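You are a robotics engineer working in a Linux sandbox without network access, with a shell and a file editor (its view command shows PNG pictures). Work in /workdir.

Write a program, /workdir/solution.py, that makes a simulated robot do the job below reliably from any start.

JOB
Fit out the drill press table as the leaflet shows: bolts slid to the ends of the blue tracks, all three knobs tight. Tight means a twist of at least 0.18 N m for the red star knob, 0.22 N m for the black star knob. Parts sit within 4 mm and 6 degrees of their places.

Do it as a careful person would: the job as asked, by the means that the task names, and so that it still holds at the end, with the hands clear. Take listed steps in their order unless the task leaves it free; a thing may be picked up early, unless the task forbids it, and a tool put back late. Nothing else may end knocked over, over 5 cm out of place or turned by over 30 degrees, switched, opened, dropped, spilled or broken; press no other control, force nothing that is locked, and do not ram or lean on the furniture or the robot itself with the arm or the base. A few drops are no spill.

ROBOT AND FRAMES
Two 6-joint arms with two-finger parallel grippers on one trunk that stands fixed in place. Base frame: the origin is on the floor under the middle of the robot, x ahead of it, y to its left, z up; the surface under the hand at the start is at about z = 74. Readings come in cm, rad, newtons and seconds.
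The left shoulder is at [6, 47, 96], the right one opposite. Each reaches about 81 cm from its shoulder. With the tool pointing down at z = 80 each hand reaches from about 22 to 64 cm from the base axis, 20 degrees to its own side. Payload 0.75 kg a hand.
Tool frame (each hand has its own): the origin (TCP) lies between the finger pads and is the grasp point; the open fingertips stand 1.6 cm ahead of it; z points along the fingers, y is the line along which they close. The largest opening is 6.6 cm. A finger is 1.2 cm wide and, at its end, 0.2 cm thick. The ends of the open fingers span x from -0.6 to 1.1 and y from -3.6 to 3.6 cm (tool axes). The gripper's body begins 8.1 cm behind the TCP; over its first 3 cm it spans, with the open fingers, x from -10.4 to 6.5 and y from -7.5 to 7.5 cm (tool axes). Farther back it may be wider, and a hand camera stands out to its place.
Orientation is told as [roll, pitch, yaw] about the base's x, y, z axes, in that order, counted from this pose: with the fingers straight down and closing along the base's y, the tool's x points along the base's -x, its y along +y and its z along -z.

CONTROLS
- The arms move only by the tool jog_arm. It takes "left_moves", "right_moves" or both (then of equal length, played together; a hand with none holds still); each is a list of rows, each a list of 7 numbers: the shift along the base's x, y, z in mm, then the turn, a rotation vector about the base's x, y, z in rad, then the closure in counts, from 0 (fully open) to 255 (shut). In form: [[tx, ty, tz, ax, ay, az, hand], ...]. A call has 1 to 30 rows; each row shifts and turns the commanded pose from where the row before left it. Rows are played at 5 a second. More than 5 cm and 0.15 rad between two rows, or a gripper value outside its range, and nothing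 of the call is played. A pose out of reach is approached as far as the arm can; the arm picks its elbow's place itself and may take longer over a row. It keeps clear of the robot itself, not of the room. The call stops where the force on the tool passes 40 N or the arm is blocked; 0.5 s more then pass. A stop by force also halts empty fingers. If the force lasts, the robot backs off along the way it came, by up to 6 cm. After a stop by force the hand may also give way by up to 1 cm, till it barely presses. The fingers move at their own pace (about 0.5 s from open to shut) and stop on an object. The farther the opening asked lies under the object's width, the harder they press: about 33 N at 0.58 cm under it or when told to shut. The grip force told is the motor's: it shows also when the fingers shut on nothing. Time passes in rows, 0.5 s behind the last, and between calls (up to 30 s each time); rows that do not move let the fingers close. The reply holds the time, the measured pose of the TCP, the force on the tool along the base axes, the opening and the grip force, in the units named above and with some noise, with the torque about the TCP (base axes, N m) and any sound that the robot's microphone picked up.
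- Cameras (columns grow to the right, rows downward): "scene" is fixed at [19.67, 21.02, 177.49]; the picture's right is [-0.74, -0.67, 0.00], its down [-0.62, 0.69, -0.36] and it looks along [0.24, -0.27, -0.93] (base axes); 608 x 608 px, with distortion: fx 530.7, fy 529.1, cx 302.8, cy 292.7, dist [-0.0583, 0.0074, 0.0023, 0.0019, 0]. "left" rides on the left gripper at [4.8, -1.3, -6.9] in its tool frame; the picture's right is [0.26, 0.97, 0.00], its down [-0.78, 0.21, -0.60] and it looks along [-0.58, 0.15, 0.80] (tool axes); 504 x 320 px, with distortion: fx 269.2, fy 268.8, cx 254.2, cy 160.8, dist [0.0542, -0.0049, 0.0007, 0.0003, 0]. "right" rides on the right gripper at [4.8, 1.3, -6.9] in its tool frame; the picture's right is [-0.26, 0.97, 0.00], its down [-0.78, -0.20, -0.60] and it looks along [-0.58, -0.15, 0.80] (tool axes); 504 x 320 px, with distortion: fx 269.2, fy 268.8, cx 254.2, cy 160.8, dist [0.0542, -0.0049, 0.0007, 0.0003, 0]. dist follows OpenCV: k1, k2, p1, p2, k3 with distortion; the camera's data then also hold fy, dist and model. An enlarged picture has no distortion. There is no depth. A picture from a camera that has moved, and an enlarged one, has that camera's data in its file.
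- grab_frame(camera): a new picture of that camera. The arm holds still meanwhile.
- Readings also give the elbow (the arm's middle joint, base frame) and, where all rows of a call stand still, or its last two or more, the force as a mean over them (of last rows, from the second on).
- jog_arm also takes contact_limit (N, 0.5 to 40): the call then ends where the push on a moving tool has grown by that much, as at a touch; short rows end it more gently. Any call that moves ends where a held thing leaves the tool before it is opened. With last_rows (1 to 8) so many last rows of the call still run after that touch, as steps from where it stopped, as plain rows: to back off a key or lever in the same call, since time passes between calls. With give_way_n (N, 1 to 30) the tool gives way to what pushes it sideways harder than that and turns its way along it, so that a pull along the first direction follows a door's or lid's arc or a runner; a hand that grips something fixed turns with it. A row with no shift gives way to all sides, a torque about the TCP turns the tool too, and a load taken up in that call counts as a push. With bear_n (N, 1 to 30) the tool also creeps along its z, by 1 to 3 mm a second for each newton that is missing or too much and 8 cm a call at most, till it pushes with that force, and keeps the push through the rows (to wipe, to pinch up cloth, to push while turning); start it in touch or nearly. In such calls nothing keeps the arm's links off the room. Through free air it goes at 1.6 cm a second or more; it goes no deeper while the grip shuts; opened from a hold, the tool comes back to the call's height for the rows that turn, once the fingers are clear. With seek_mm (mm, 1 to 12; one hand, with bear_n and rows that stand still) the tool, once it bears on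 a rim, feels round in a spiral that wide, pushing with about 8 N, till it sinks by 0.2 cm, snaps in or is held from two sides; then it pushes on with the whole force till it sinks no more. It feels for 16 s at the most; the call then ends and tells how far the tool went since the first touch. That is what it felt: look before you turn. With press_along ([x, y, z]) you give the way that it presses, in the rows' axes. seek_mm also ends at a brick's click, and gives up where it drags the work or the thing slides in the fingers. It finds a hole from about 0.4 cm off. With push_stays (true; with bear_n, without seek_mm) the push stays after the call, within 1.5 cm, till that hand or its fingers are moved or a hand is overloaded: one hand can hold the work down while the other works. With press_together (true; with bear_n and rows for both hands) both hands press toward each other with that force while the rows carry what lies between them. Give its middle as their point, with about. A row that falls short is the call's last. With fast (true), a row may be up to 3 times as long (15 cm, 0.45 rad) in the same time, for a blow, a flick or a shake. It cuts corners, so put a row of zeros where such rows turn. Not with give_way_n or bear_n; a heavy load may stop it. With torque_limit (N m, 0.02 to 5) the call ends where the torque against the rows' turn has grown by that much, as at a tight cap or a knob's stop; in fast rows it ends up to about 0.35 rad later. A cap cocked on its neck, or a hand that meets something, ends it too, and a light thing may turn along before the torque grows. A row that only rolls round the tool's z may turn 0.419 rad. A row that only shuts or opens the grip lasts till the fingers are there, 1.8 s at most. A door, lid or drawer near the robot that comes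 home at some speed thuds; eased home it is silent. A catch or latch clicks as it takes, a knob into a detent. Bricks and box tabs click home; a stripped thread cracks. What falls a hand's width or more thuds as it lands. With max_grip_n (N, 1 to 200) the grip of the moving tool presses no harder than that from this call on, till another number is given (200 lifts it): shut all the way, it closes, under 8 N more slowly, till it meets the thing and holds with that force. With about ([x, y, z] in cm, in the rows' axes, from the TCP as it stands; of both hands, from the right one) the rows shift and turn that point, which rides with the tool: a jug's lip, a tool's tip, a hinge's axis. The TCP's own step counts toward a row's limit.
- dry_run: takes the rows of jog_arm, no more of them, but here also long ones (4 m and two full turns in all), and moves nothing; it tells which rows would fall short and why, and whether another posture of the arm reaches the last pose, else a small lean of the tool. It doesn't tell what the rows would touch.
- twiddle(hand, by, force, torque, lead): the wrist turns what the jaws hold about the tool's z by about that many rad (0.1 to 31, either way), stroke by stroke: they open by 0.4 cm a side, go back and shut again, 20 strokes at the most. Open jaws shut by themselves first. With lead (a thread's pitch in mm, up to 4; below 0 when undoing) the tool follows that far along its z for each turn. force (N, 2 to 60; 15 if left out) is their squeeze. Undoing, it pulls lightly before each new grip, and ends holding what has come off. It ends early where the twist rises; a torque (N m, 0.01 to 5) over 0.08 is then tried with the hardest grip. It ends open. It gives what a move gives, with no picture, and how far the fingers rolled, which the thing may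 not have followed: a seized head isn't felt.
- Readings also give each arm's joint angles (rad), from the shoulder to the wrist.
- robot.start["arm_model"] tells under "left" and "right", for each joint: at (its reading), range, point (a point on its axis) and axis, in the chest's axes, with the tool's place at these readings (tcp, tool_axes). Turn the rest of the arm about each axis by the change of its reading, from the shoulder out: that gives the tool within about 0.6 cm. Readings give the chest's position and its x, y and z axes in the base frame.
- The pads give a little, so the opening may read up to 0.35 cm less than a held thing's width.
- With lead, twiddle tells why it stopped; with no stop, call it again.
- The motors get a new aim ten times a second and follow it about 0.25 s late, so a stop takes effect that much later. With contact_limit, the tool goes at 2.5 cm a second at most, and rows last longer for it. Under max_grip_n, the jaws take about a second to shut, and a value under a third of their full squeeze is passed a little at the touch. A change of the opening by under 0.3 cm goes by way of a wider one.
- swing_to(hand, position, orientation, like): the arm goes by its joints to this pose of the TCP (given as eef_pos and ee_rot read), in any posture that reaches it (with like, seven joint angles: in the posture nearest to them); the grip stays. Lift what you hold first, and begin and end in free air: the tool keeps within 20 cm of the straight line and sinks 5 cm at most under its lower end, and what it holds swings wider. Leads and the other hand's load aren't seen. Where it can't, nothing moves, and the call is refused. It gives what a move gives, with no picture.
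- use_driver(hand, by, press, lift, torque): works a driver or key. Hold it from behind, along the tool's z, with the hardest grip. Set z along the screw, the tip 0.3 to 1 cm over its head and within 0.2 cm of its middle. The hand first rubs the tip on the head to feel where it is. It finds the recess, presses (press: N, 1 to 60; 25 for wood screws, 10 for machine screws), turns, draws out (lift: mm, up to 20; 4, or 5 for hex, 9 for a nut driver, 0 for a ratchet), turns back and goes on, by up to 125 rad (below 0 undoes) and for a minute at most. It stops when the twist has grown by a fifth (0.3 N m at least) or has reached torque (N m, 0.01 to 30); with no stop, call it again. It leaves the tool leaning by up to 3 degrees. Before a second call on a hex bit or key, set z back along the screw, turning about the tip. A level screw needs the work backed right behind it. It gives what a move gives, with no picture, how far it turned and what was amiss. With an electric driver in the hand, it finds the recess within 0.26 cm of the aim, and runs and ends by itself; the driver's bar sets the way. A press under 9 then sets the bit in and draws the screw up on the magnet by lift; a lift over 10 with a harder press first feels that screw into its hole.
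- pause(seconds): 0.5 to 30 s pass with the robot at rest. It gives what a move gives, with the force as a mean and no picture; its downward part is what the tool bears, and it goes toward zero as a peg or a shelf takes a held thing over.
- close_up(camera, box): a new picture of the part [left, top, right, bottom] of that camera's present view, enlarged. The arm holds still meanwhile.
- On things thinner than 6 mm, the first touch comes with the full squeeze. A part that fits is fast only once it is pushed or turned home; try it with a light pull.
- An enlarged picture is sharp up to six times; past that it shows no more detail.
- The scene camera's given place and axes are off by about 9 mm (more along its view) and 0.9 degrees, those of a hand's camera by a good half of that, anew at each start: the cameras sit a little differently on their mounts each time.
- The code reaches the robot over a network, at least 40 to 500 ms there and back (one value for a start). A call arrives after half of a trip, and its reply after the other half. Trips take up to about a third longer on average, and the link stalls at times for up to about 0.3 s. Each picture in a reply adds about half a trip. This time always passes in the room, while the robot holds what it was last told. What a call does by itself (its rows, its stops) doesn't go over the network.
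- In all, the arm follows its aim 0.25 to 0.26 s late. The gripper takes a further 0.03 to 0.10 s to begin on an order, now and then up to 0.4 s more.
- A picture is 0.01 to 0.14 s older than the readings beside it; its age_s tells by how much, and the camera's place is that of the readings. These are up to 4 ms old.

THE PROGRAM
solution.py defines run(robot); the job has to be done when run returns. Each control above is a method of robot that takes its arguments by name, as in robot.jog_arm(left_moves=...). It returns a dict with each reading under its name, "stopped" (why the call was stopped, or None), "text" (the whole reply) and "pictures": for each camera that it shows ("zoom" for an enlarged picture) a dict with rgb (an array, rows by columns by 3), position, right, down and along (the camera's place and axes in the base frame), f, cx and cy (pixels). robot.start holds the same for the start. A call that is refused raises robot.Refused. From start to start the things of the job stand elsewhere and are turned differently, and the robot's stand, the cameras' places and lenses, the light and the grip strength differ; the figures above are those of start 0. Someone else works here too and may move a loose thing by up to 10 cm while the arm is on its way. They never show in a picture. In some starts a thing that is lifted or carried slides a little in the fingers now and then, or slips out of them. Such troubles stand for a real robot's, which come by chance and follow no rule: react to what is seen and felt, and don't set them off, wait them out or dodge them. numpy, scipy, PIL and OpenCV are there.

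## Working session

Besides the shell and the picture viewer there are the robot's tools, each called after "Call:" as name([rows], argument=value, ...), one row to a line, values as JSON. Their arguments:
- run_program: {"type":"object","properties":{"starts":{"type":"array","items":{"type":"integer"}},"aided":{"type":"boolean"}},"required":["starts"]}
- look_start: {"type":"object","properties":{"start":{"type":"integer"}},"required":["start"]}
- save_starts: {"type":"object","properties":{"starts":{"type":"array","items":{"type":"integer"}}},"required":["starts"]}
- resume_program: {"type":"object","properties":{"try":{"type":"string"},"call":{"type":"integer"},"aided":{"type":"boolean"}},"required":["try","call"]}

Start 0 reads:
t: 0.0
left_eef_pos: [28.61, 4.89, 107.96]
left_ee_rot: [0.014, 0.007, 0.0]
left_force: [0.8, -2.0, 0.9]
left_torque: [0.01, 0.01, 0.0]
left_finger_gap: 6.59
left_gripper_force: 0.1
left_joint angles: [1.079, 0.485, 0.0, 0.81, 0.0, 1.862, 1.077]
left_elbow: [15.16, 30.18, 119.84]
right_eef_pos: [35.34, -22.42, 106.8]
right_ee_rot: [-0.007, 0.007, 0.002]
right_force: [0.4, 0.9, 1.2]
right_torque: [0.01, 0.0, 0.0]
right_finger_gap: 6.62
right_gripper_force: 0.1
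right_joint angles: [0.698, 0.086, 0.0, 1.438, 0.0, 1.628, 0.695]
right_elbow: [12.63, -41.49, 125.47]
chest position: [-0.01, 0.01, 96.02]
chest axes: [[1.0, 0.0004, 0.0], [-0.0004, 1.0, 0.0], [0.0, 0.0, 1.0]]
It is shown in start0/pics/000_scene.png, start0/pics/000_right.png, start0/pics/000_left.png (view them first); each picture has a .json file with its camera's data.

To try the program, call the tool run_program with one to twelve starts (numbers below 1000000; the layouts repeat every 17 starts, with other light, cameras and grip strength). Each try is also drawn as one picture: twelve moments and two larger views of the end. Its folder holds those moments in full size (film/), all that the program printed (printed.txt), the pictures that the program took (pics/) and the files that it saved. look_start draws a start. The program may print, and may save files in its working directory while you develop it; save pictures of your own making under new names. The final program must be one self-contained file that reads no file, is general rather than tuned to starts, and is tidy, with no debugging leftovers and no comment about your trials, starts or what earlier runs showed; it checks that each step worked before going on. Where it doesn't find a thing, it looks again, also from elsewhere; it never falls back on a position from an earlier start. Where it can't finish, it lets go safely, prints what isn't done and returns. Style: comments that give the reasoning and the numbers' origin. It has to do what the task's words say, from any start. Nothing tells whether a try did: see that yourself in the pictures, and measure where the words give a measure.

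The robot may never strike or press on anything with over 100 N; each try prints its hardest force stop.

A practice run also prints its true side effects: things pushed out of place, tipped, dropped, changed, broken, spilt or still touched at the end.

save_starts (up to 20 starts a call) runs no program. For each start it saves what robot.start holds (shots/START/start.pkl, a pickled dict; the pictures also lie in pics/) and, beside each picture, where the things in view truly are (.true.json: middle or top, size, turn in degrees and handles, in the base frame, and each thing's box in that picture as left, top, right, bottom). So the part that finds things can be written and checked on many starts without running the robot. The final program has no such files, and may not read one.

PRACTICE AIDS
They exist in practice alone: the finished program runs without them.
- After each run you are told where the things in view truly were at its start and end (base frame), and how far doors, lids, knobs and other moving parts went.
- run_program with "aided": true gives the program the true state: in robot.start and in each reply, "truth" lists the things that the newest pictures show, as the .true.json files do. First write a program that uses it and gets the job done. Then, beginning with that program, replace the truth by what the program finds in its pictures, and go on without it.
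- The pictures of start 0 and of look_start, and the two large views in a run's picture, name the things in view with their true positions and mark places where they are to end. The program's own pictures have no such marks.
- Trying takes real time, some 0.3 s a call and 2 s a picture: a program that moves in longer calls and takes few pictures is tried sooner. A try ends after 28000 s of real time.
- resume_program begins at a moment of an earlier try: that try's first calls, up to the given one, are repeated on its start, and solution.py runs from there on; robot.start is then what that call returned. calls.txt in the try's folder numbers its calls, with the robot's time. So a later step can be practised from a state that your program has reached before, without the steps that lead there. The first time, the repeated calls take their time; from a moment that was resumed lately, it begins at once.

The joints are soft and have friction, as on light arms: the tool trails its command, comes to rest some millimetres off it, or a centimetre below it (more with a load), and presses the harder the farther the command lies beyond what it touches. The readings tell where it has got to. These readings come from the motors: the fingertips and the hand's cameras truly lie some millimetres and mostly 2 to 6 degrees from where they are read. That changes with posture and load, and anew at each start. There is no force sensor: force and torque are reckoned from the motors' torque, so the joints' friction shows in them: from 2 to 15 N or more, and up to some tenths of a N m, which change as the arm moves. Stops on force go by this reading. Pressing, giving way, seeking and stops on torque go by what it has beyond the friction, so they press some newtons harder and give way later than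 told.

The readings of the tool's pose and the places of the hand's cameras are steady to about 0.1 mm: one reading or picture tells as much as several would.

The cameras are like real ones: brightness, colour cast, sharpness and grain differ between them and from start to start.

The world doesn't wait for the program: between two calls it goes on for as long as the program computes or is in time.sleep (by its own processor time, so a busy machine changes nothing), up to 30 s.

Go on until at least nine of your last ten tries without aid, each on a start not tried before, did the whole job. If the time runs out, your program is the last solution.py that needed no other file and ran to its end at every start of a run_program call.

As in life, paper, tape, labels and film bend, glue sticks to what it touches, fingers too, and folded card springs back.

```bash
cd /workdir; ls -laR . | head -60; cat start0/pics/*.json; nproc; free -g; python3 -c "import cv2, numpy, scipy; print(cv2.__version__, numpy.__version__, scipy.__version__)"
```

```text
.:
total 16
drwxr-xr-x  4 agent agent 4096 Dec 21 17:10 .
drwxr-xr-x 22 root  root  4096 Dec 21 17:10 ..
drwxr-xr-x  2 agent agent 4096 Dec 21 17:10 pics
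drwxr-xr-x  3 agent agent 4096 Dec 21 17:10 start0

./pics:
total 8
drwxr-xr-x 2 agent agent 4096 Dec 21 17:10 .
drwxr-xr-x 4 agent agent 4096 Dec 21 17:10 ..

./start0:
total 12
drwxr-xr-x 3 agent agent 4096 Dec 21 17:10 .
drwxr-xr-x 4 agent agent 4096 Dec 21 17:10 ..
drwxr-xr-x 2 agent agent 4096 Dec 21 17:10 pics

./start0/pics:
total 948
drwxr-xr-x 2 agent agent   4096 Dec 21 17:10 .
drwxr-xr-x 3 agent agent   4096 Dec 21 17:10 ..
-rw-r--r-- 1 agent agent    273 Jan  1  1970 000_left.json
-rw-r--r-- 1 agent agent 215693 Jan  1  1970 000_left.png
-rw-r--r-- 1 agent agent    276 Jan  1  1970 000_right.json
-rw-r--r-- 1 agent agent 227924 Jan  1  1970 000_right.png
-rw-r--r-- 1 agent agent    275 Jan  1  1970 000_scene.json
-rw-r--r-- 1 agent agent 500214 Jan  1  1970 000_scene.png
{"position": [23.89, 3.49, 114.86], "right": [-0.2567, 0.9664, 0.0144], "down": [0.7796, 0.1982, 0.5941], "along": [0.5713, 0.1637, -0.8043], "f": 269.2, "cx": 254.2, "cy": 160.8, "fy": 268.8, "dist": [0.0542, -0.0049, 0.0007, 0.0003, 0], "model": "radial", "age_s": 0.118}{"position": [30.58, -21.12, 113.75], "right": [0.2528, 0.9675, -0.0097], "down": [0.7806, -0.198, 0.5928], "along": [0.5716, -0.1574, -0.8053], "f": 269.2, "cx": 254.2, "cy": 160.8, "fy": 268.8, "dist": [0.0542, -0.0049, 0.0007, 0.0003, 0], "model": "radial", "age_s": 0.125}{"position": [19.67, 21.02, 177.49], "right": [-0.7433, -0.6689, 0.0], "down": [-0.6243, 0.6938, -0.3589], "along": [0.2401, -0.2668, -0.9334], "f": 530.7, "cx": 302.8, "cy": 292.7, "fy": 529.1, "dist": [-0.0583, 0.0074, 0.0023, 0.0019, 0], "model": "radial", "age_s": 0.129}2
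               total        used        free      shared  buff/cache   available
Mem:               3           0           3           0           0           3
Swap:              0           0           0
4.12.0 2.3.5 1.16.1
```

View /workdir/start0/pics/000_scene.png

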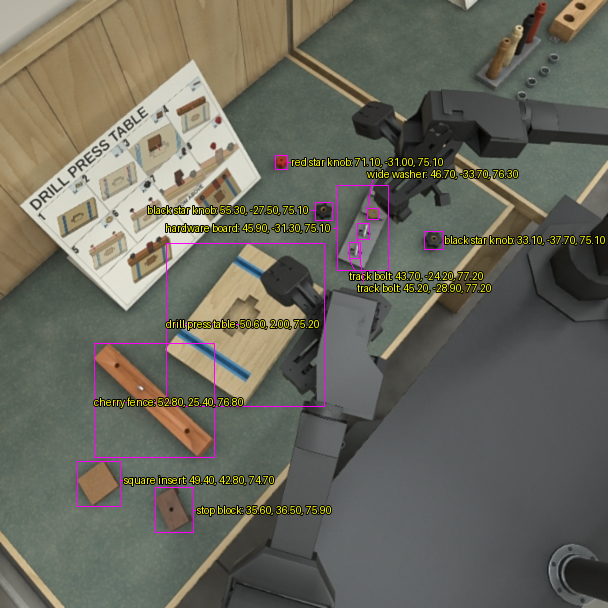

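View /workdir/start0/pics/000_right.png

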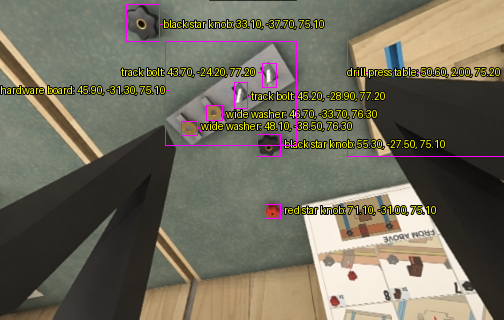

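View /workdir/start0/pics/000_left.png

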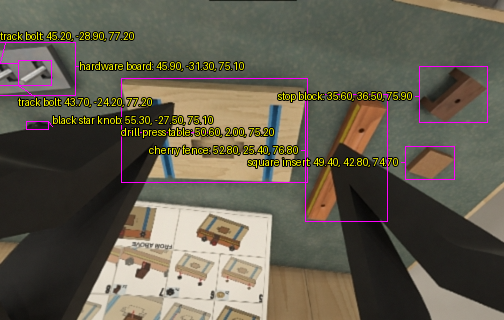

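Call:
save_starts(starts=[0,1,2,3,4,5,6,7,8,9,10,11,12,13,14,15,16])

```text
shots/0: start.pkl, pics/000_scene.true.json, pics/000_right.true.json, pics/000_left.true.json
shots/1: start.pkl, pics/000_scene.true.json, pics/000_right.true.json, pics/000_left.true.json
shots/2: start.pkl, pics/000_scene.true.json, pics/000_right.true.json, pics/000_left.true.json
shots/3: start.pkl, pics/000_scene.true.json, pics/000_right.true.json, pics/000_left.true.json
shots/4: start.pkl, pics/000_scene.true.json, pics/000_right.true.json, pics/000_left.true.json
shots/5: start.pkl, pics/000_scene.true.json, pics/000_right.true.json, pics/000_left.true.json
shots/6: start.pkl, pics/000_scene.true.json, pics/000_right.true.json, pics/000_left.true.json
shots/7: start.pkl, pics/000_scene.true.json, pics/000_right.true.json, pics/000_left.true.json
shots/8: start.pkl, pics/000_scene.true.json, pics/000_right.true.json, pics/000_left.true.json
shots/9: start.pkl, pics/000_scene.true.json, pics/000_right.true.json, pics/000_left.true.json
shots/10: start.pkl, pics/000_scene.true.json, pics/000_right.true.json, pics/000_left.true.json
shots/11: start.pkl, pics/000_scene.true.json, pics/000_right.true.json, pics/000_left.true.json
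shots/12: start.pkl, pics/000_scene.true.json, pics/000_right.true.json, pics/000_left.true.json
shots/13: start.pkl, pics/000_scene.true.json, pics/000_right.true.json, pics/000_left.true.json
shots/14: start.pkl, pics/000_scene.true.json, pics/000_right.true.json, pics/000_left.true.json
shots/15: start.pkl, pics/000_scene.true.json, pics/000_right.true.json, pics/000_left.true.json
shots/16: start.pkl, pics/000_scene.true.json, pics/000_right.true.json, pics/000_left.true.json
```

```bash
cd /workdir; cat > solution.py <<'EOF'
import numpy as np, pickle
from PIL import Image
def run(robot):
    s = robot.start
    print({k:v for k,v in s.items() if k not in ('pictures',)})
    for i,b in enumerate([[10,50,270,310],[20,170,140,290],[80,110,200,230],[140,55,260,175],[80,190,200,310],[150,130,270,250],[160,240,330,410],[90,335,220,465],[70,440,200,570],[320,170,420,270]]):
        r = robot.close_up(camera='scene', box=b)
        print({k:v for k,v in r.items() if k not in ('pictures','truth')})
        print({k:(v if k!='rgb' else v.shape) for k,v in r['pictures']['zoom'].items()})
EOF
```

```text
(no output)
```

Call:
run_program(starts=[0], aided=true)

```text
start 0: the program ran to its end; ended at 3 s after 10 calls; force stops 0; side effects: none; picture: runs/002_start0/film.png
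truly, at the start (base frame, cm): drill press table middle [50.6, 2.0, 75.2], turned 98.0 degrees; square insert middle [49.4, 42.8, 74.7], turned -101.0 degrees; cherry fence middle [52.8, 25.4, 76.8], turned 1.0 degrees; stop block middle [35.6, 36.5, 75.9], turned -108.0 degrees; track bolt middle [43.7, -24.2, 77.2], turned -73.0 degrees; wide washer middle [46.7, -33.7, 76.3], turned -73.0 degrees; track bolt middle [45.2, -28.9, 77.2], turned -73.0 degrees; wide washer middle [48.1, -38.5, 76.3], turned -73.0 degrees; red star knob middle [71.1, -31.0, 75.1], turned 85.0 degrees; black star knob middle [55.3, -27.5, 75.1], turned 0.0 degrees; black star knob middle [33.1, -37.7, 75.1], turned -88.0 degrees; hardware board middle [45.9, -31.3, 75.1], turned -73.0 degrees
truly, at the end (base frame, cm): drill press table middle [50.6, 2.0, 75.2], turned 98.0 degrees; square insert middle [49.4, 42.8, 74.7], turned -101.0 degrees; cherry fence middle [52.8, 25.4, 76.8], turned 1.0 degrees; stop block middle [35.6, 36.5, 75.9], turned -108.0 degrees; track bolt middle [43.7, -24.2, 77.2], turned -73.0 degrees; wide washer middle [46.7, -33.7, 76.3], turned -73.0 degrees; track bolt middle [45.2, -28.9, 77.2], turned -73.0 degrees; wide washer middle [48.1, -38.5, 76.3], turned -73.0 degrees; red star knob middle [71.1, -31.0, 75.1], turned 85.0 degrees; black star knob middle [55.3, -27.5, 75.1], turned 0.0 degrees; black star knob middle [33.1, -37.7, 75.1], turned -88.0 degrees; hardware board middle [45.9, -31.3, 75.1], turned -73.0 degrees
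0.6689,  0.    ]), 'down': array([-0.6243,  0.6938, -0.3589]), 'along': array([ 0.2401, -0.2668, -0.9334]), 'f': 2579.0, 'cx': 813.3, 'cy': 1184.7, 'age_s': 0.13, 'rgb': (608, 608, 3)}
{'stopped': None, 'text': '4.93 times; it has an f, cx and cy of its own', '4.93 times; it has an f, cx and cy of its own': ''}
{'position': array([ 19.67,  21.02, 177.49]), 'right': array([-0.7433, -0.6689,  0.    ]), 'down': array([-0.6243,  0.6938, -0.3589]), 'along': array([ 0.2401, -0.2668, -0.9334]), 'f': 2617.2, 'cx': 1116.6, 'cy': 519.7, 'age_s': 0.131, 'rgb': (608, 608, 3)}
{'stopped': None, 'text': '4.96 times; it has an f, cx and cy of its own', '4.96 times; it has an f, cx and cy of its own': ''}
{'position': array([ 19.67,  21.02, 177.49]), 'right': array([-0.7433, -0.6689,  0.    ]), 'down': array([-0.6243,  0.6938, -0.3589]), 'along': array([ 0.2401, -0.2668, -0.9334]), 'f': 2630.2, 'cx': 769.3, 'cy': 820.3, 'age_s': 0.109, 'rgb': (608, 608, 3)}
{'stopped': None, 'text': '3.54 times; it has an f, cx and cy of its own', '3.54 times; it has an f, cx and cy of its own': ''}
{'position': array([ 19.67,  21.02, 177.49]), 'right': array([-0.7433, -0.6689,  0.    ]), 'down': array([-0.6243,  0.6938, -0.3589]), 'along': array([ 0.2401, -0.2668, -0.9334]), 'f': 1880.2, 'cx': 510.6, 'cy': 188.6, 'age_s': 0.111, 'rgb': (608, 608, 3)}
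{'stopped': None, 'text': '4.56 times; it has an f, cx and cy of its own', '4.56 times; it has an f, cx and cy of its own': ''}
{'position': array([ 19.67,  21.02, 177.49]), 'right': array([-0.7433, -0.6689,  0.    ]), 'down': array([-0.6243,  0.6938, -0.3589]), 'along': array([ 0.2401, -0.2668, -0.9334]), 'f': 2418.1, 'cx': 986.2, 'cy': -192.0, 'age_s': 0.135, 'rgb': (608, 608, 3)}
{'stopped': None, 'text': '4.46 times; it has an f, cx and cy of its own', '4.46 times; it has an f, cx and cy of its own': ''}
{'position': array([ 19.67,  21.02, 177.49]), 'right': array([-0.7433, -0.6689,  0.    ]), 'down': array([-0.6243,  0.6938, -0.3589]), 'along': array([ 0.2401, -0.2668, -0.9334]), 'f': 2364.3, 'cx': 1068.2, 'cy': -661.9, 'age_s': 0.126, 'rgb': (608, 608, 3)}
{'stopped': None, 'text': '6.01 times; it has an f, cx and cy of its own', '6.01 times; it has an f, cx and cy of its own': ''}
{'position': array([ 19.67,  21.02, 177.49]), 'right': array([-0.7433, -0.6689,  0.    ]), 'down': array([-0.6243,  0.6938, -0.3589]), 'along': array([ 0.2401, -0.2668, -0.9334]), 'f': 3189.6, 'cx': -101.8, 'cy': 745.0, 'age_s': 0.117, 'rgb': (608, 608, 3)}
```

```bash
cd /workdir; ls -R runs | head -50; head -c 7000 runs/002_start0/printed.txt; cat shots/0/pics/000_scene.true.json
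```

```text
runs:
002_start0

runs/002_start0:
calls.txt
film
film.png
pics
printed.txt
solution.py

runs/002_start0/film:
00_0s.png
01_0s.png
02_0s.png
03_0s.png
04_0s.png
05_0s.png
06_3s.png
07_3s.png
08_3s.png
09_3s.png
10_3s.png
11_3s.png

runs/002_start0/pics:
000_left.json
000_left.png
000_right.json
000_right.png
000_scene.json
000_scene.png
001_zoom.json
001_zoom.png
002_zoom.json
002_zoom.png
003_zoom.json
003_zoom.png
004_zoom.json
004_zoom.png
005_zoom.json
005_zoom.png
006_zoom.json
006_zoom.png
007_zoom.json
007_zoom.png
008_zoom.json
008_zoom.png
009_zoom.json
009_zoom.png
{'stopped': None, 'text': 't: 0.0\nleft_eef_pos: [28.61, 4.89, 107.96]\nleft_ee_rot: [0.014, 0.007, 0.0]\nleft_force: [0.8, -2.0, 0.9]\nleft_torque: [0.01, 0.01, 0.0]\nleft_finger_gap: 6.59\nleft_gripper_force: 0.1\nleft_joint angles: [1.079, 0.485, 0.0, 0.81, 0.0, 1.862, 1.077]\nleft_elbow: [15.16, 30.18, 119.84]\nright_eef_pos: [35.34, -22.42, 106.8]\nright_ee_rot: [-0.007, 0.007, 0.002]\nright_force: [0.4, 0.9, 1.2]\nright_torque: [0.01, 0.0, 0.0]\nright_finger_gap: 6.62\nright_gripper_force: 0.1\nright_joint angles: [0.698, 0.086, 0.0, 1.438, 0.0, 1.628, 0.695]\nright_elbow: [12.63, -41.49, 125.47]\nchest position: [-0.01, 0.01, 96.02]\nchest axes: [[1.0, 0.0004, 0.0], [-0.0004, 1.0, 0.0], [0.0, 0.0, 1.0]]', 't': 0.0, 'left_eef_pos': [28.61, 4.89, 107.96], 'left_ee_rot': [0.014, 0.007, 0.0], 'left_force': [0.8, -2.0, 0.9], 'left_torque': [0.01, 0.01, 0.0], 'left_finger_gap': 6.59, 'left_gripper_force': 0.1, 'left_joint angles': [1.079, 0.485, 0.0, 0.81, 0.0, 1.862, 1.077], 'left_elbow': [15.16, 30.18, 119.84], 'right_eef_pos': [35.34, -22.42, 106.8], 'right_ee_rot': [-0.007, 0.007, 0.002], 'right_force': [0.4, 0.9, 1.2], 'right_torque': [0.01, 0.0, 0.0], 'right_finger_gap': 6.62, 'right_gripper_force':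 0.1, 'right_joint angles': [0.698, 0.086, 0.0, 1.438, 0.0, 1.628, 0.695], 'right_elbow': [12.63, -41.49, 125.47], 'chest position': [-0.01, 0.01, 96.02], 'chest axes': [[1.0, 0.0004, 0.0], [-0.0004, 1.0, 0.0], [0.0, 0.0, 1.0]], 'truth': [{'name': 'drill press table', 'centre': [50.6, 2.0, 75.2], 'size': [28.0, 19.0, 2.4], 'yaw': 98.0, 'tilt': 0, 'foot_top_z': [74.0, 76.4]}, {'name': 'square insert', 'centre': [49.4, 42.8, 74.7], 'size': [5.6, 5.6, 1.4], 'yaw': -101.0, 'tilt': 0, 'foot_top_z': [74.0, 75.4]}, {'name': 'cherry fence', 'centre': [52.8, 25.4, 76.8], 'size': [28.0, 4.0, 5.6], 'yaw': 1.0, 'tilt': 0, 'foot_top_z': [74.0, 79.6]}, {'name': 'stop block', 'centre': [35.6, 36.5, 75.9], 'size': [3.6, 6.4, 3.8], 'yaw': -108.0, 'tilt': 0, 'foot_top_z': [74.0, 77.8]}, {'name': 'track bolt', 'centre': [43.7, -24.2, 77.2], 'size': [1.3, 2.4, 5.4], 'yaw': -73.0, 'tilt': 0, 'foot_top_z': [74.5, 79.9]}, {'name': 'wide washer', 'centre': [46.7, -33.7, 76.3], 'size': [2.4, 2.4, 0.2], 'yaw': -73.0, 'tilt': 0, 'foot_top_z': [76.2, 76.4]}, {'name': 'track bolt', 'centre': [45.2, -28.9, 77.2], 'size': [1.3, 2.4, 5.4], 'yaw': -73.0, 'tilt': 0, 'foot_top_z': [74.5, 79.9]}, {'name': 'wide washer', 'centre': [48.1, -38.5, 76.3], 'size': [2.4, 2.4, 0.2], 'yaw': -73.0, 'tilt': 0, 'foot_top_z': [76.2, 76.4]}, {'name': 'red star knob', 'centre': [71.1, -31.0, 75.1], 'size': [3.0, 2.8, 2.2], 'yaw': 85.0, 'tilt': 0, 'foot_top_z': [74.0, 76.2]}, {'name': 'black star knob', 'centre': [55.3, -27.5, 75.1], 'size': [4.0, 3.7, 2.2], 'yaw': 0.0, 'tilt': 0, 'foot_top_z': [74.0, 76.2]}, {'name': 'black star knob', 'centre': [33.1, -37.7, 75.1], 'size': [4.0, 3.7, 2.2], 'yaw': -88.0, 'tilt': 0, 'foot_top_z': [74.0, 76.2]}, {'name': 'hardware board', 'centre': [45.9, -31.3, 75.1], 'size': [20.0, 6.0,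 2.2], 'yaw': -73.0, 'tilt': 0, 'foot_top_z': [74.0, 76.2]}], 'arm_model': {'left': {'at': [1.07809, 0.48485, 0.0, 0.81053, 0.00052, 1.86227, 1.07687], 'range': [[-3.05433, 3.05433], [-1.81514, 1.22173], [0.0, 0.0], [0.03491, 3.10669], [-3.05433, 3.05433], [-1.8326, 2.19911], [-3.05433, 3.05433]], 'point': [[6.0, 47.0, -4.8], [6.0, 47.0, 0.0], [6.0, 47.0, 0.0], [15.11, 30.04, 23.77], [24.21, 13.08, 29.2], [28.76, 4.6, 31.92], [28.68, 4.75, 21.45]], 'axis': [[0.0, 0.0, -1.0], [0.8811, 0.473, 0.0], [0.0, 0.0, 0.0], [0.8811, 0.473, 0.0], [-0.4552, 0.8479, -0.2719], [0.8811, 0.4729, -0.0006], [0.0081, -0.0139, 0.9999]], 'slides': [False, False, False, False, False, False, False], 'tcp': [28.61, 4.88, 11.95], 'tool_axes': [[-1.0, 0.0006, 0.0073], [0.0007, 0.9999, 0.0139], [-0.0073, 0.0139, -0.9999]]}, 'right': {'at': [0.69743, 0.08604, 0.0, 1.43815, -0.00017, 1.62857, 0.69482], 'range': [[-3.05433, 3.05433], [-1.81514, 1.22173], [0.0, 0.0], [0.03491, 3.10669], [-3.05433, 3.05433], [-1.8326, 2.19911], [-3.05433, 3.05433]], 'point': [[6.0, -47.0, -4.81], [6.0, -47.0, 0.0], [6.0, -47.0, 0.0], [12.52, -41.53, 29.38], [27.84, -28.7, 30.31], [35.49, -22.29, 30.77], [35.4, -22.36, 20.3]], 'axis': [[0.0, 0.0, 1.0], [-0.6423, 0.7665, 0.0], [0.0, 0.0, 0.0], [-0.6423, 0.7665, 0.0], [0.7656, 0.6416, 0.0465], [-0.6423, 0.7665, -0.0002], [-0.0085, -0.0074, -0.9999]], 'slides': [False, False, False, False, False, False, False], 'tcp': [35.33, -22.43, 10.8], 'tool_axes': [[-1.0, -0.0018, 0.0077], [-0.0018, 1.0, -0.0074], [-0.0077, -0.0074, -0.9999]]}}}
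{'stopped': None, 'text': '2.24 times; it has an f, cx and cy of its own', '2.24 times; it has an f, cx and cy of its own': ''}
{'position': array([ 19.67,  21.02, 177.49]), 'right': array([-0.7433, -0.6689,  0.    ]), 'down': array([-0.6243,  0.6938, -0.3589]), 'along': array([ 0.2401, -0.2668, -0.9334]), 'f': 1190.5, 'cx': 681.5, 'cy': 568.0, 'age_s': 0.136, 'rgb': (608, 608, 3)}
{'stopped': None, 'text': '4.83 times; it has an f, cx and cy of its own', '4.83 times; it has an f, cx and cy of its own': ''}
{'position': array([ 19.67,  21.02, 177.49]), 'right': array([-0.7433, -0.6689,  0.    ]), 'down': array([-0.6243,  0.6938, -0.3589]), 'along': array([ 0.2401, -0.2668, -0.9334]), 'f': 2564.9, 'cx': 1400.4, 'cy': 616.3, 'age_s': 0.137, 'rgb': (608, 608, 3)}
{'stopped': None, 'text': '4.88 times; it has an f, cx and cy of its own', '4.88 times; it has an f, cx and cy of its own': ''}
{'position': array([ 19.67,  21.02, 177.49]), 'right': array([-0.7433, -0.6689,  0.    ]), 'down': array([-0.6243,  0.6938, -0.3589]), 'along': array([ 0.2401, -0.2668, -0.9334]), 'f': 2591.7, 'cx': 1112.5, 'cy': 916.1, 'age_s': 0.115, 'rgb': (608, 608, 3)}
{'stopped': None, 'text': '4.86 times; it has an f, cx and cy of its own', '4.86 times; it has an f, cx and cy of its own': ''}
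{'position': array([ 19.67,  21.02, 177.49]), 'right': array([-0.7433, -0.6689,  0.    ]), 'down': array([-0.6243,  0.6938, -0.3589]), 'along': array([ 0.2401, -0.2668, -0.9334]), 'f': 2579.0, 'cx': 813.3, 'cy': 1184.7, 'age_s': 0.13, 'rgb': (608, 608, 3)}
{'stopped': None, 'text': '4.93 times; it has an f, cx and cy of its own', '4.93 times; it has an f, cx and cy of its own': ''}
{'position': array([ 19.67,  21.02, 177.49]), 'right': array([-0.7433, -0.6689,  0.    ]), 'down': array([-0.6243,  0.6938, -0.3589]), 'along': array([ 0.2401, -0.2668, -0.9334]), 'f': 2617.2, 'cx': 1116.6, 'cy': 519.7, 'age_s': 0.131, 'rgb': (608, 608, 3)}
{'stopped': None, 'text': '4.96 times; it has an f, cx and cy of its own', '4.96 times; it has an f, cx and cy of its own': ''}
{'position': array([ 19.67,  21.02, 177.49]), 'right': array([-0.7433, -0.6689,  0.    ]), 'down': array([-0.6243,  0.6938, -0.3589]), 'along': array([ 0.2401, -0.2668, -0.9334]), 'f': 2630.2, 'cx': 769.3, 'cy': 820.3, 'age_s': 0.109, 'rgb': (608, 608, 3)}
{'stopped': None, 'text': '3.54 times; it has an f, cx and cy of its own', '3.54 times; it has an f, cx {"time_s": 0.0, "things": [{"name": "drill press table", "centre": [50.6, 2.0, 75.2], "size": [28.0, 19.0, 2.4], "yaw": 98.0, "tilt": 0, "foot_top_z": [74.0, 76.4], "box": [166, 243, 324, 406]}, {"name": "square insert", "centre": [49.4, 42.8, 74.7], "size": [5.6, 5.6, 1.4], "yaw": -101.0, "tilt": 0, "foot_top_z": [74.0, 75.4], "box": [77, 461, 120, 506]}, {"name": "cherry fence", "centre": [52.8, 25.4, 76.8], "size": [28.0, 4.0, 5.6], "yaw": 1.0, "tilt": 0, "foot_top_z": [74.0, 79.6], "box": [94, 343, 214, 457]}, {"name": "stop block", "centre": [35.6, 36.5, 75.9], "size": [3.6, 6.4, 3.8], "yaw": -108.0, "tilt": 0, "foot_top_z": [74.0, 77.8], "box": [155, 487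, 193, 532]}, {"name": "track bolt", "centre": [43.7, -24.2, 77.2], "size": [1.3, 2.4, 5.4], "yaw": -73.0, "tilt": 0, "foot_top_z": [74.5, 79.9], "box": [349, 242, 360, 258]}, {"name": "wide washer", "centre": [46.7, -33.7, 76.3], "size": [2.4, 2.4, 0.2], "yaw": -73.0, "tilt": 0, "foot_top_z": [76.2, 76.4], "box": [367, 208, 378, 219]}, {"name": "track bolt", "centre": [45.2, -28.9, 77.2], "size": [1.3, 2.4, 5.4], "yaw": -73.0, "tilt": 0, "foot_top_z": [74.5, 79.9], "box": [357, 223, 369, 239]}, {"name": "wide washer", "centre": [48.1, -38.5, 76.3], "size": [2.4, 2.4, 0.2], "yaw": -73.0, "tilt": 0, "foot_top_z": [76.2, 76.4]}, {"name": "red star knob", "centre": [71.1, -31.0, 75.1], "size": [3.0, 2.8, 2.2], "yaw": 85.0, "tilt": 0, "foot_top_z": [74.0, 76.2], "box": [275, 155, 287, 169]}, {"name": "black star knob", "centre": [55.3, -27.5, 75.1], "size": [4.0, 3.7, 2.2], "yaw": 0.0, "tilt": 0, "foot_top_z": [74.0, 76.2], "box": [315, 202, 332, 220]}, {"name": "black star knob", "centre": [33.1, -37.7, 75.1], "size": [4.0, 3.7, 2.2], "yaw": -88.0, "tilt": 0, "foot_top_z": [74.0, 76.2], "box": [424, 231, 443, 249]}, {"name": "hardware board", "centre": [45.9, -31.3, 75.1], "size": [20.0, 6.0, 2.2], "yaw": -73.0, "tilt": 0, "foot_top_z": [74.0, 76.2], "box": [337, 185, 388, 270]}]}
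```

```bash
cd /workdir; mkdir -p tmp; cat > tmp/rect.py <<'EOF'
import cv2, json, numpy as np
d='runs/002_start0/pics/'
# rectify leaflet using homography from picture 1
ims=[(cv2.imread(d+'%03d_zoom.png'%i), json.load(open(d+'%03d_zoom.json'%i))) for i in range(1,7)]
cv2.imwrite('tmp/a.png',cv2.resize(ims[0][0],None,fx=1.5,fy=1.5))
EOF
python3 tmp/rect.py
```

```text
(no output)
```

View /workdir/runs/002_start0/pics/001_zoom.png

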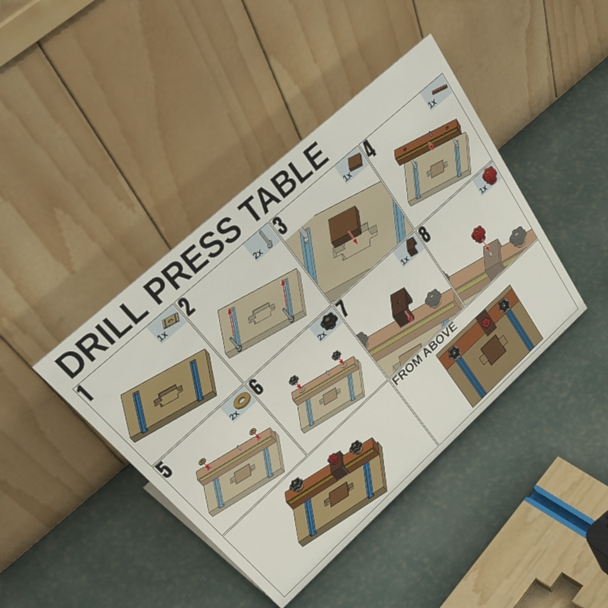

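```bash
cd /workdir; cat > tmp/rect.py <<'EOF'
import cv2, json, numpy as np
d='runs/002_start0/pics/'
ims=[(cv2.imread(d+'%03d_zoom.png'%i), json.load(open(d+'%03d_zoom.json'%i))) for i in range(1,7)]
K=lambda j:np.array([[j['f'],0,j['cx']],[0,j['f'],j['cy']],[0,0,1]])
src=np.float32([[33,367],[430,34],[587,308],[283,608]])
W,H=1800,1270
H0=cv2.getPerspectiveTransform(src,np.float32([[0,0],[W,0],[W,H],[0,H]]))
out=cv2.warpPerspective(ims[0][0],H0,(W,H),flags=cv2.INTER_CUBIC)
for im,j in ims[1:]:
    Hh=H0@K(ims[0][1])@np.linalg.inv(K(j))
    w=cv2.warpPerspective(im,Hh,(W,H),flags=cv2.INTER_CUBIC)
    m=cv2.warpPerspective(np.ones(im.shape[:2],np.uint8),Hh,(W,H),flags=cv2.INTER_NEAREST)
    m=cv2.erode(m,np.ones((9,9)))
    out[m>0]=w[m>0]
cv2.imwrite('tmp/a.png',out)
EOF
python3 tmp/rect.py
```

```text
(no output)
```

View /workdir/tmp/a.png

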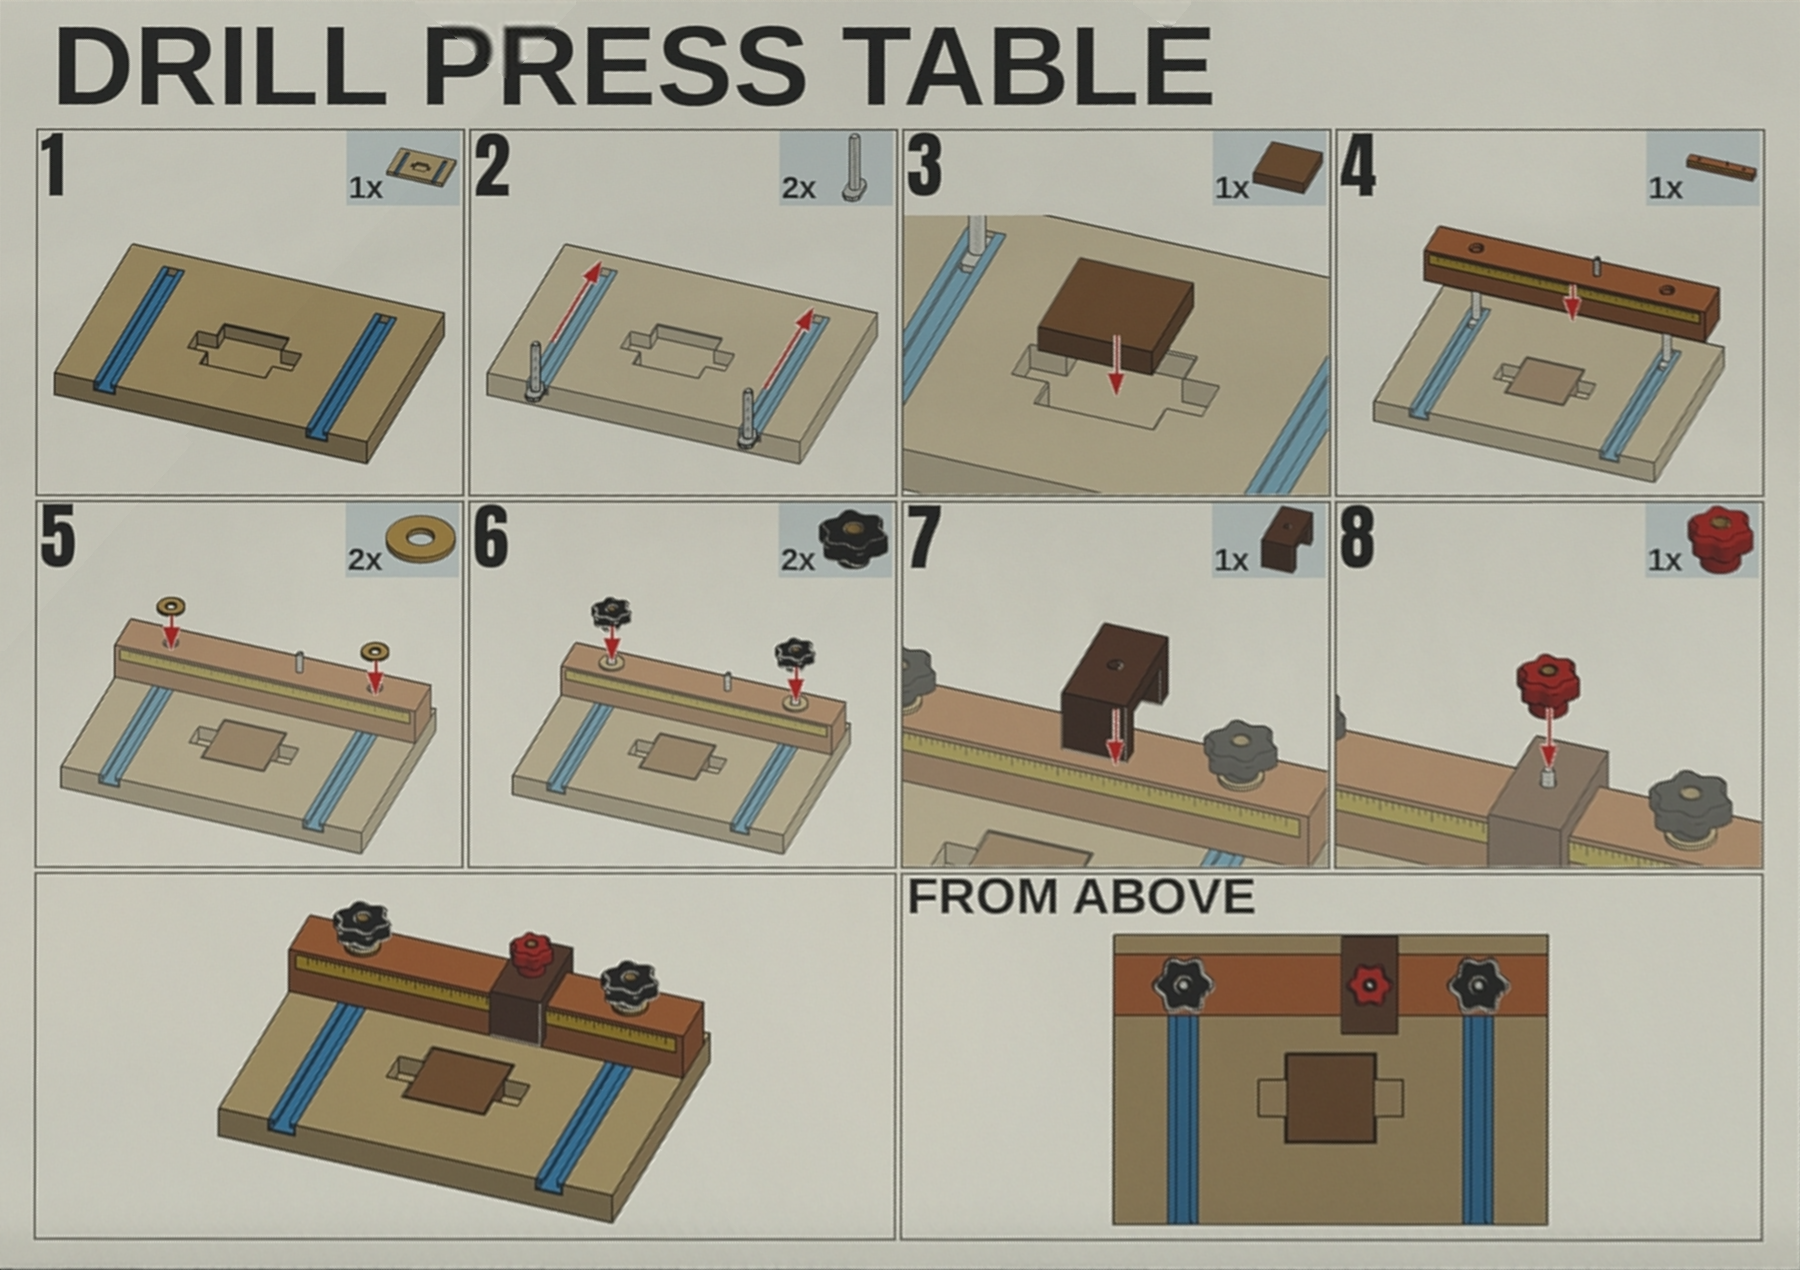

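```bash
cd /workdir; cat > tmp/mont.py <<'EOF'
import cv2, sys, numpy as np
def mont(files, cols, out, scale=1.0, labels=True):
    ims=[cv2.imread(f) if isinstance(f,str) else f for f in files]
    h=max(i.shape[0] for i in ims); w=max(i.shape[1] for i in ims)
    rows=(len(ims)+cols-1)//cols
    M=np.zeros((rows*h,cols*w,3),np.uint8)
    for k,i in enumerate(ims):
        i=i.copy()
        if labels and isinstance(files[k],str): cv2.putText(i,'/'.join(files[k].split('/')[-3:]).replace('/pics','').replace('.png',''),(3,14),0,0.5,(0,255,255),1)
        M[k//cols*h:k//cols*h+i.shape[0],k%cols*w:k%cols*w+i.shape[1]]=i
    if scale!=1: M=cv2.resize(M,None,fx=scale,fy=scale,interpolation=cv2.INTER_AREA)
    cv2.imwrite(out,M)
if __name__=='__main__':
    mont(sys.argv[4:],int(sys.argv[1]),sys.argv[3],float(sys.argv[2]))
EOF
python3 tmp/mont.py 2 1 tmp/a.png runs/002_start0/pics/{007,008,009,010}_zoom.png
python3 tmp/mont.py 3 0.9 tmp/b.png shots/{1,2,3,4,5,6,7,8,9}/pics/000_scene.png
python3 - <<'EOF'
import pickle,json,numpy as np
for i in range(17):
    s=pickle.load(open(f'/workdir/shots/{i}/start.pkl','rb'))
    th={}
    for c in ['scene','left','right']:
        for t in json.load(open(f'/workdir/shots/{i}/pics/000_{c}.true.json'))['things']:
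            th[(t['name'],tuple(t['centre']))]=t
    print(i, 'L',s['left_eef_pos'],'R',s['right_eef_pos'],'cam',s['pictures']['scene']['position'], 'chest',s['chest position'], s['arm_model']['left']['point'][1])
    print('   ','; '.join(f"{t['name'].split()[0][:3]}{t['name'].split()[-1][:3]} {t['centre'][0]:.0f},{t['centre'][1]:.0f},{t['centre'][2]} {t['yaw']:.0f}" for k,t in sorted(th.items())))
    if i in(0,1,2,3): print({k[0]:t['size'] for k,t in th.items()})
EOF
```

```text
0 L [28.61, 4.89, 107.96] R [35.34, -22.42, 106.8] cam [ 19.67  21.02 177.49] chest [-0.01, 0.01, 96.02] [6.0, 47.0, 0.0]
    blakno 33,-38,75.1 -88; blakno 55,-28,75.1 0; chefen 53,25,76.8 1; dritab 51,2,75.2 98; harboa 46,-31,75.1 -73; redkno 71,-31,75.1 85; squins 49,43,74.7 -101; stoblo 36,36,75.9 -108; trabol 44,-24,77.2 -73; trabol 45,-29,77.2 -73; widwas 47,-34,76.3 -73; widwas 48,-38,76.3 -73
{'drill press table': [28.0, 19.0, 2.4], 'square insert': [5.6, 5.6, 1.4], 'cherry fence': [28.0, 4.0, 5.6], 'stop block': [3.6, 6.4, 3.8], 'track bolt': [1.3, 2.4, 5.4], 'wide washer': [2.4, 2.4, 0.2], 'red star knob': [3.0, 2.8, 2.2], 'black star knob': [4.0, 3.7, 2.2], 'hardware board': [20.0, 6.0, 2.2]}
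1 L [27.74, 8.63, 105.53] R [34.79, -23.24, 106.39] cam [ 23.14 -71.6  142.34] chest [0.02, 0.01, 96.0] [6.0, 47.0, 0.0]
    blakno 30,-16,75.1 -152; blakno 38,-18,75.1 -134; chefen 39,38,76.8 -86; dritab 45,10,75.2 169; harboa 49,-27,75.1 -88; redkno 62,-34,75.1 94; squins 53,28,74.7 107; stoblo 55,37,75.9 148; trabol 48,-19,77.2 -88; trabol 49,-24,77.2 -88; widwas 49,-29,76.3 -88; widwas 49,-34,76.3 -88
{'drill press table': [28.0, 19.0, 2.4], 'square insert': [5.6, 5.6, 1.4], 'cherry fence': [28.0, 4.0, 5.6], 'stop block': [3.6, 6.4, 3.8], 'track bolt': [1.3, 2.4, 5.4], 'wide washer': [2.4, 2.4, 0.2], 'red star knob': [3.0, 2.8, 2.2], 'black star knob': [4.0, 3.7, 2.2], 'hardware board': [20.0, 6.0, 2.2]}
2 L [38.82, 31.33, 105.17] R [34.2, -9.06, 99.16] cam [  2.98  44.94 225.78] chest [-0.0, 0.0, 96.01] [6.0, 47.0, 0.0]
    blakno 33,6,75.1 -82; blakno 54,-6,75.1 71; chefen 41,60,76.8 -109; dritab 49,23,75.2 100; harboa 40,-11,75.1 -110; redkno 27,-29,75.1 -161; squins 61,50,74.7 161; stoblo 30,33,75.9 53; trabol 41,-8,77.2 -110; trabol 42,-4,77.2 -110; widwas 37,-18,76.3 -110; widwas 39,-13,76.3 -110
{'drill press table': [28.0, 19.0, 2.4], 'square insert': [5.6, 5.6, 1.4], 'cherry fence': [28.0, 4.0, 5.6], 'stop block': [3.6, 6.4, 3.8], 'track bolt': [1.3, 2.4, 5.4], 'wide washer': [2.4, 2.4, 0.2], 'red star knob': [3.0, 2.8, 2.2], 'black star knob': [4.0, 3.7, 2.2], 'hardware board': [20.0, 6.0, 2.2]}
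3 L [26.45, 11.98, 108.46] R [32.18, -14.85, 103.89] cam [ 24.73  24.89 182.1 ] chest [0.01, -0.0, 95.99] [6.0, 47.0, 0.0]
    blakno 31,-18,75.1 -41; blakno 70,-24,75.1 111; chefen 55,35,76.8 -165; dritab 48,10,75.2 -109; harboa 52,-18,75.1 -90; redkno 44,-29,75.1 -26; squins 36,50,74.7 48; stoblo 52,47,75.9 110; trabol 52,-16,77.2 -90; trabol 52,-10,77.2 -90; widwas 52,-26,76.3 -90; widwas 52,-20,76.3 -90
{'drill press table': [28.0, 19.0, 2.4], 'square insert': [5.6, 5.6, 1.4], 'cherry fence': [28.0, 4.0, 5.6], 'stop block': [3.6, 6.4, 3.8], 'track bolt': [1.3, 2.4, 5.4], 'wide washer': [2.4, 2.4, 0.2], 'red star knob': [3.0, 2.8, 2.2], 'black star knob': [4.0, 3.7, 2.2], 'hardware board': [20.0, 6.0, 2.2]}
4 L [32.93, 13.19, 102.88] R [31.63, -16.08, 108.33] cam [ 22.61  27.37 180.06] chest [0.01, -0.01, 96.02] [6.0, 47.0, 0.0]
    blakno 32,-23,75.1 -90; blakno 36,-32,75.1 33; chefen 47,34,76.8 -7; dritab 54,13,75.2 100; harboa 50,-17,75.1 -94; redkno 62,-24,75.1 44; squins 40,47,74.7 -169; stoblo 56,52,75.9 -62; trabol 51,-14,77.2 -94; trabol 51,-9,77.2 -94; widwas 50,-24,76.3 -94; widwas 50,-19,76.3 -94
5 L [35.15, 3.73, 95.46] R [32.46, -26.3, 105.7] cam [ 24.53  -7.87 180.96] chest [0.0, -0.02, 96.0] [6.0, 47.0, 0.0]
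    blakno 38,-41,75.1 111; blakno 45,-45,75.1 6; chefen 41,18,76.8 -8; dritab 55,-4,75.2 -94; harboa 47,-31,75.1 -90; redkno 36,-10,75.1 -38; squins 50,34,74.7 -140; stoblo 60,22,75.9 -163; trabol 47,-23,77.2 -90; trabol 47,-28,77.2 -90; widwas 47,-38,76.3 -90; widwas 47,-33,76.3 -90
6 L [38.69, 15.83, 95.74] R [33.18, -12.33, 99.05] cam [ 23.01   4.5  182.7 ] chest [-0.0, 0.01, 95.99] [6.0, 47.0, 0.0]
    blakno 32,-21,75.1 -21; blakno 46,-30,75.1 -98; chefen 47,32,76.8 -174; dritab 49,13,75.2 -171; fenlea 76,14,87.3 -88; harboa 53,-10,75.1 -118; redkno 27,-13,75.1 18; squins 26,24,74.7 61; stoblo 40,48,75.9 146; trabol 54,-8,77.2 -118; trabol 57,-4,77.2 -118; widwas 50,-17,76.3 -118; widwas 52,-13,76.3 -118
7 L [28.09, 7.33, 108.4] R [44.2, -30.06, 103.34] cam [ 25.76   9.37 181.88] chest [0.0, 0.0, 95.98] [6.0, 47.0, 0.0]
    blakno 31,-30,75.1 142; blakno 42,-35,75.1 -133; chefen 46,20,76.8 -170; dritab 54,0,75.2 -91; harboa 56,-29,75.1 -72; redkno 40,-18,75.1 -91; squins 56,41,74.7 128; stoblo 64,32,75.9 177; trabol 54,-22,77.2 -72; trabol 56,-26,77.2 -72; widwas 57,-31,76.3 -72; widwas 59,-36,76.3 -72
8 L [34.11, 9.3, 101.02] R [35.65, -21.93, 103.01] cam [ 29.98 -56.72 162.21] chest [0.0, 0.0, 96.01] [6.0, 47.0, 0.0]
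    blakno 39,-15,75.1 -146; blakno 47,-23,75.1 49; chefen 56,37,76.8 -3; dritab 44,13,75.2 121; fenlea 74,3,87.3 -84; harboa 57,-16,75.1 -92; redkno 50,-37,75.1 137; squins 36,35,74.7 175; stoblo 48,54,75.9 -165; trabol 57,-14,77.2 -92; trabol 57,-9,77.2 -92; widwas 57,-24,76.3 -92; widwas 57,-19,76.3 -92
9 L [28.57, 5.19, 107.08] R [38.92, -26.55, 106.16] cam [ -55.52 -150.34  212.  ] chest [0.01, -0.01, 96.0] [6.0, 47.0, 0.0]
    blakno 44,-40,75.1 148; blakno 46,-30,75.1 -5; chefen 53,28,76.8 -5; dritab 45,4,75.2 58; harboa 56,-26,75.1 -91; redkno 39,-27,75.1 -67; squins 33,26,74.7 72; stoblo 55,42,75.9 5; trabol 56,-24,77.2 -91; trabol 56,-18,77.2 -91; widwas 56,-34,76.3 -91; widwas 56,-28,76.3 -91
10 L [33.09, 12.59, 103.29] R [27.3, -9.85, 106.09] cam [ 19.99  28.69 182.54] chest [-0.0, -0.03, 96.01] [6.0, 47.0, 0.0]
    blakno 40,-38,75.1 176; blakno 65,-23,75.1 -44; chefen 46,33,76.8 4; dritab 47,12,75.2 79; harboa 45,-16,75.1 -66; redkno 29,12,75.1 59; squins 40,42,74.7 -114; stoblo 54,48,75.9 -24; trabol 42,-9,77.2 -66; trabol 44,-14,77.2 -66; widwas 46,-18,76.3 -66; widwas 48,-23,76.3 -66
11 L [34.46, 8.02, 100.9] R [36.87, -30.53, 104.42] cam [ 26.92  -0.53 178.69] chest [-0.0, 0.0, 96.01] [6.0, 47.0, 0.0]
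    blakno 30,-36,75.1 97; blakno 38,-38,75.1 53; chefen 52,23,76.8 -162; dritab 48,2,75.2 -166; harboa 48,-33,75.1 -88; redkno 62,-19,75.1 -167; squins 39,35,74.7 10; stoblo 57,33,75.9 73; trabol 48,-25,77.2 -88; trabol 48,-30,77.2 -88; widwas 48,-35,76.3 -88; widwas 48,-40,76.3 -88
12 L [27.69, 8.85, 106.78] R [39.49, -27.15, 101.53] cam [ 17.53  15.18 181.77] chest [-0.01, -0.01, 95.99] [6.0, 47.0, 0.0]
    blakno 45,-43,75.1 93; blakno 46,-23,75.1 176; chefen 62,27,76.8 81; dritab 52,-2,75.2 178; harboa 60,-27,75.1 -64; redkno 31,-23,75.1 175; squins 47,21,74.7 -99; stoblo 32,24,75.9 47; trabol 57,-21,77.2 -64; trabol 59,-25,77.2 -64; widwas 62,-30,76.3 -64; widwas 64,-34,76.3 -64
13 L [34.57, 7.86, 101.86] R [31.37, -16.43, 105.11] cam [  8.96  -8.01 219.93] chest [0.01, 0.02, 95.97] [6.0, 47.0, 0.0]
    blakno 39,-43,75.1 -178; blakno 45,-30,75.1 30; chefen 48,42,76.8 -96; dritab 48,8,75.2 79; harboa 57,-24,75.1 -102; redkno 35,-20,75.1 20; squins 61,31,74.7 7; stoblo 39,40,75.9 155; trabol 57,-21,77.2 -102; trabol 58,-16,77.2 -102; widwas 55,-31,76.3 -102; widwas 56,-26,76.3 -102
14 L [33.62, 11.07, 98.49] R [31.51, -16.27, 105.05] cam [ 24.07   2.28 179.86] chest [0.01, 0.0, 95.99] [6.0, 47.0, 0.0]
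    blakno 32,-31,75.1 -131; blakno 41,-17,75.1 170; chefen 64,30,76.8 -158; dritab 48,10,75.2 -180; harboa 57,-27,75.1 -66; redkno 42,-5,75.1 44; squins 58,44,74.7 -126; stoblo 37,36,75.9 125; trabol 54,-20,77.2 -66; trabol 56,-25,77.2 -66; widwas 58,-30,76.3 -66; widwas 60,-34,76.3 -66
15 L [28.39, 6.02, 107.59] R [34.28, -24.06, 102.85] cam [ 21.67 -68.98 163.47] chest [0.01, -0.01, 96.01] [6.0, 47.0, 0.0]
    blakno 47,-44,75.1 81; blakno 66,-50,75.1 -145; chefen 55,22,76.8 167; dritab 51,-2,75.2 -47; harboa 57,-32,75.1 -99; redkno 44,-24,75.1 177; squins 34,40,74.7 -90; stoblo 48,38,75.9 125; trabol 57,-30,77.2 -99; trabol 58,-25,77.2 -99; widwas 56,-40,76.3 -99; widwas 56,-35,76.3 -99
16 L [35.27, 3.12, 100.26] R [38.53, -33.93, 106.93] cam [ 17.04  -7.69 183.57] chest [0.02, 0.01, 96.0] [6.0, 47.0, 0.0]
    blakno 28,-3,75.1 98; blakno 41,-44,75.1 176; chefen 55,23,76.8 179; dritab 53,-0,75.2 170; harboa 60,-26,75.1 -78; redkno 46,-28,75.1 -9; squins 41,48,74.7 109; stoblo 32,24,75.9 -150; trabol 59,-19,77.2 -78; trabol 60,-24,77.2 -78; widwas 61,-29,76.3 -78; widwas 62,-34,76.3 -78
```

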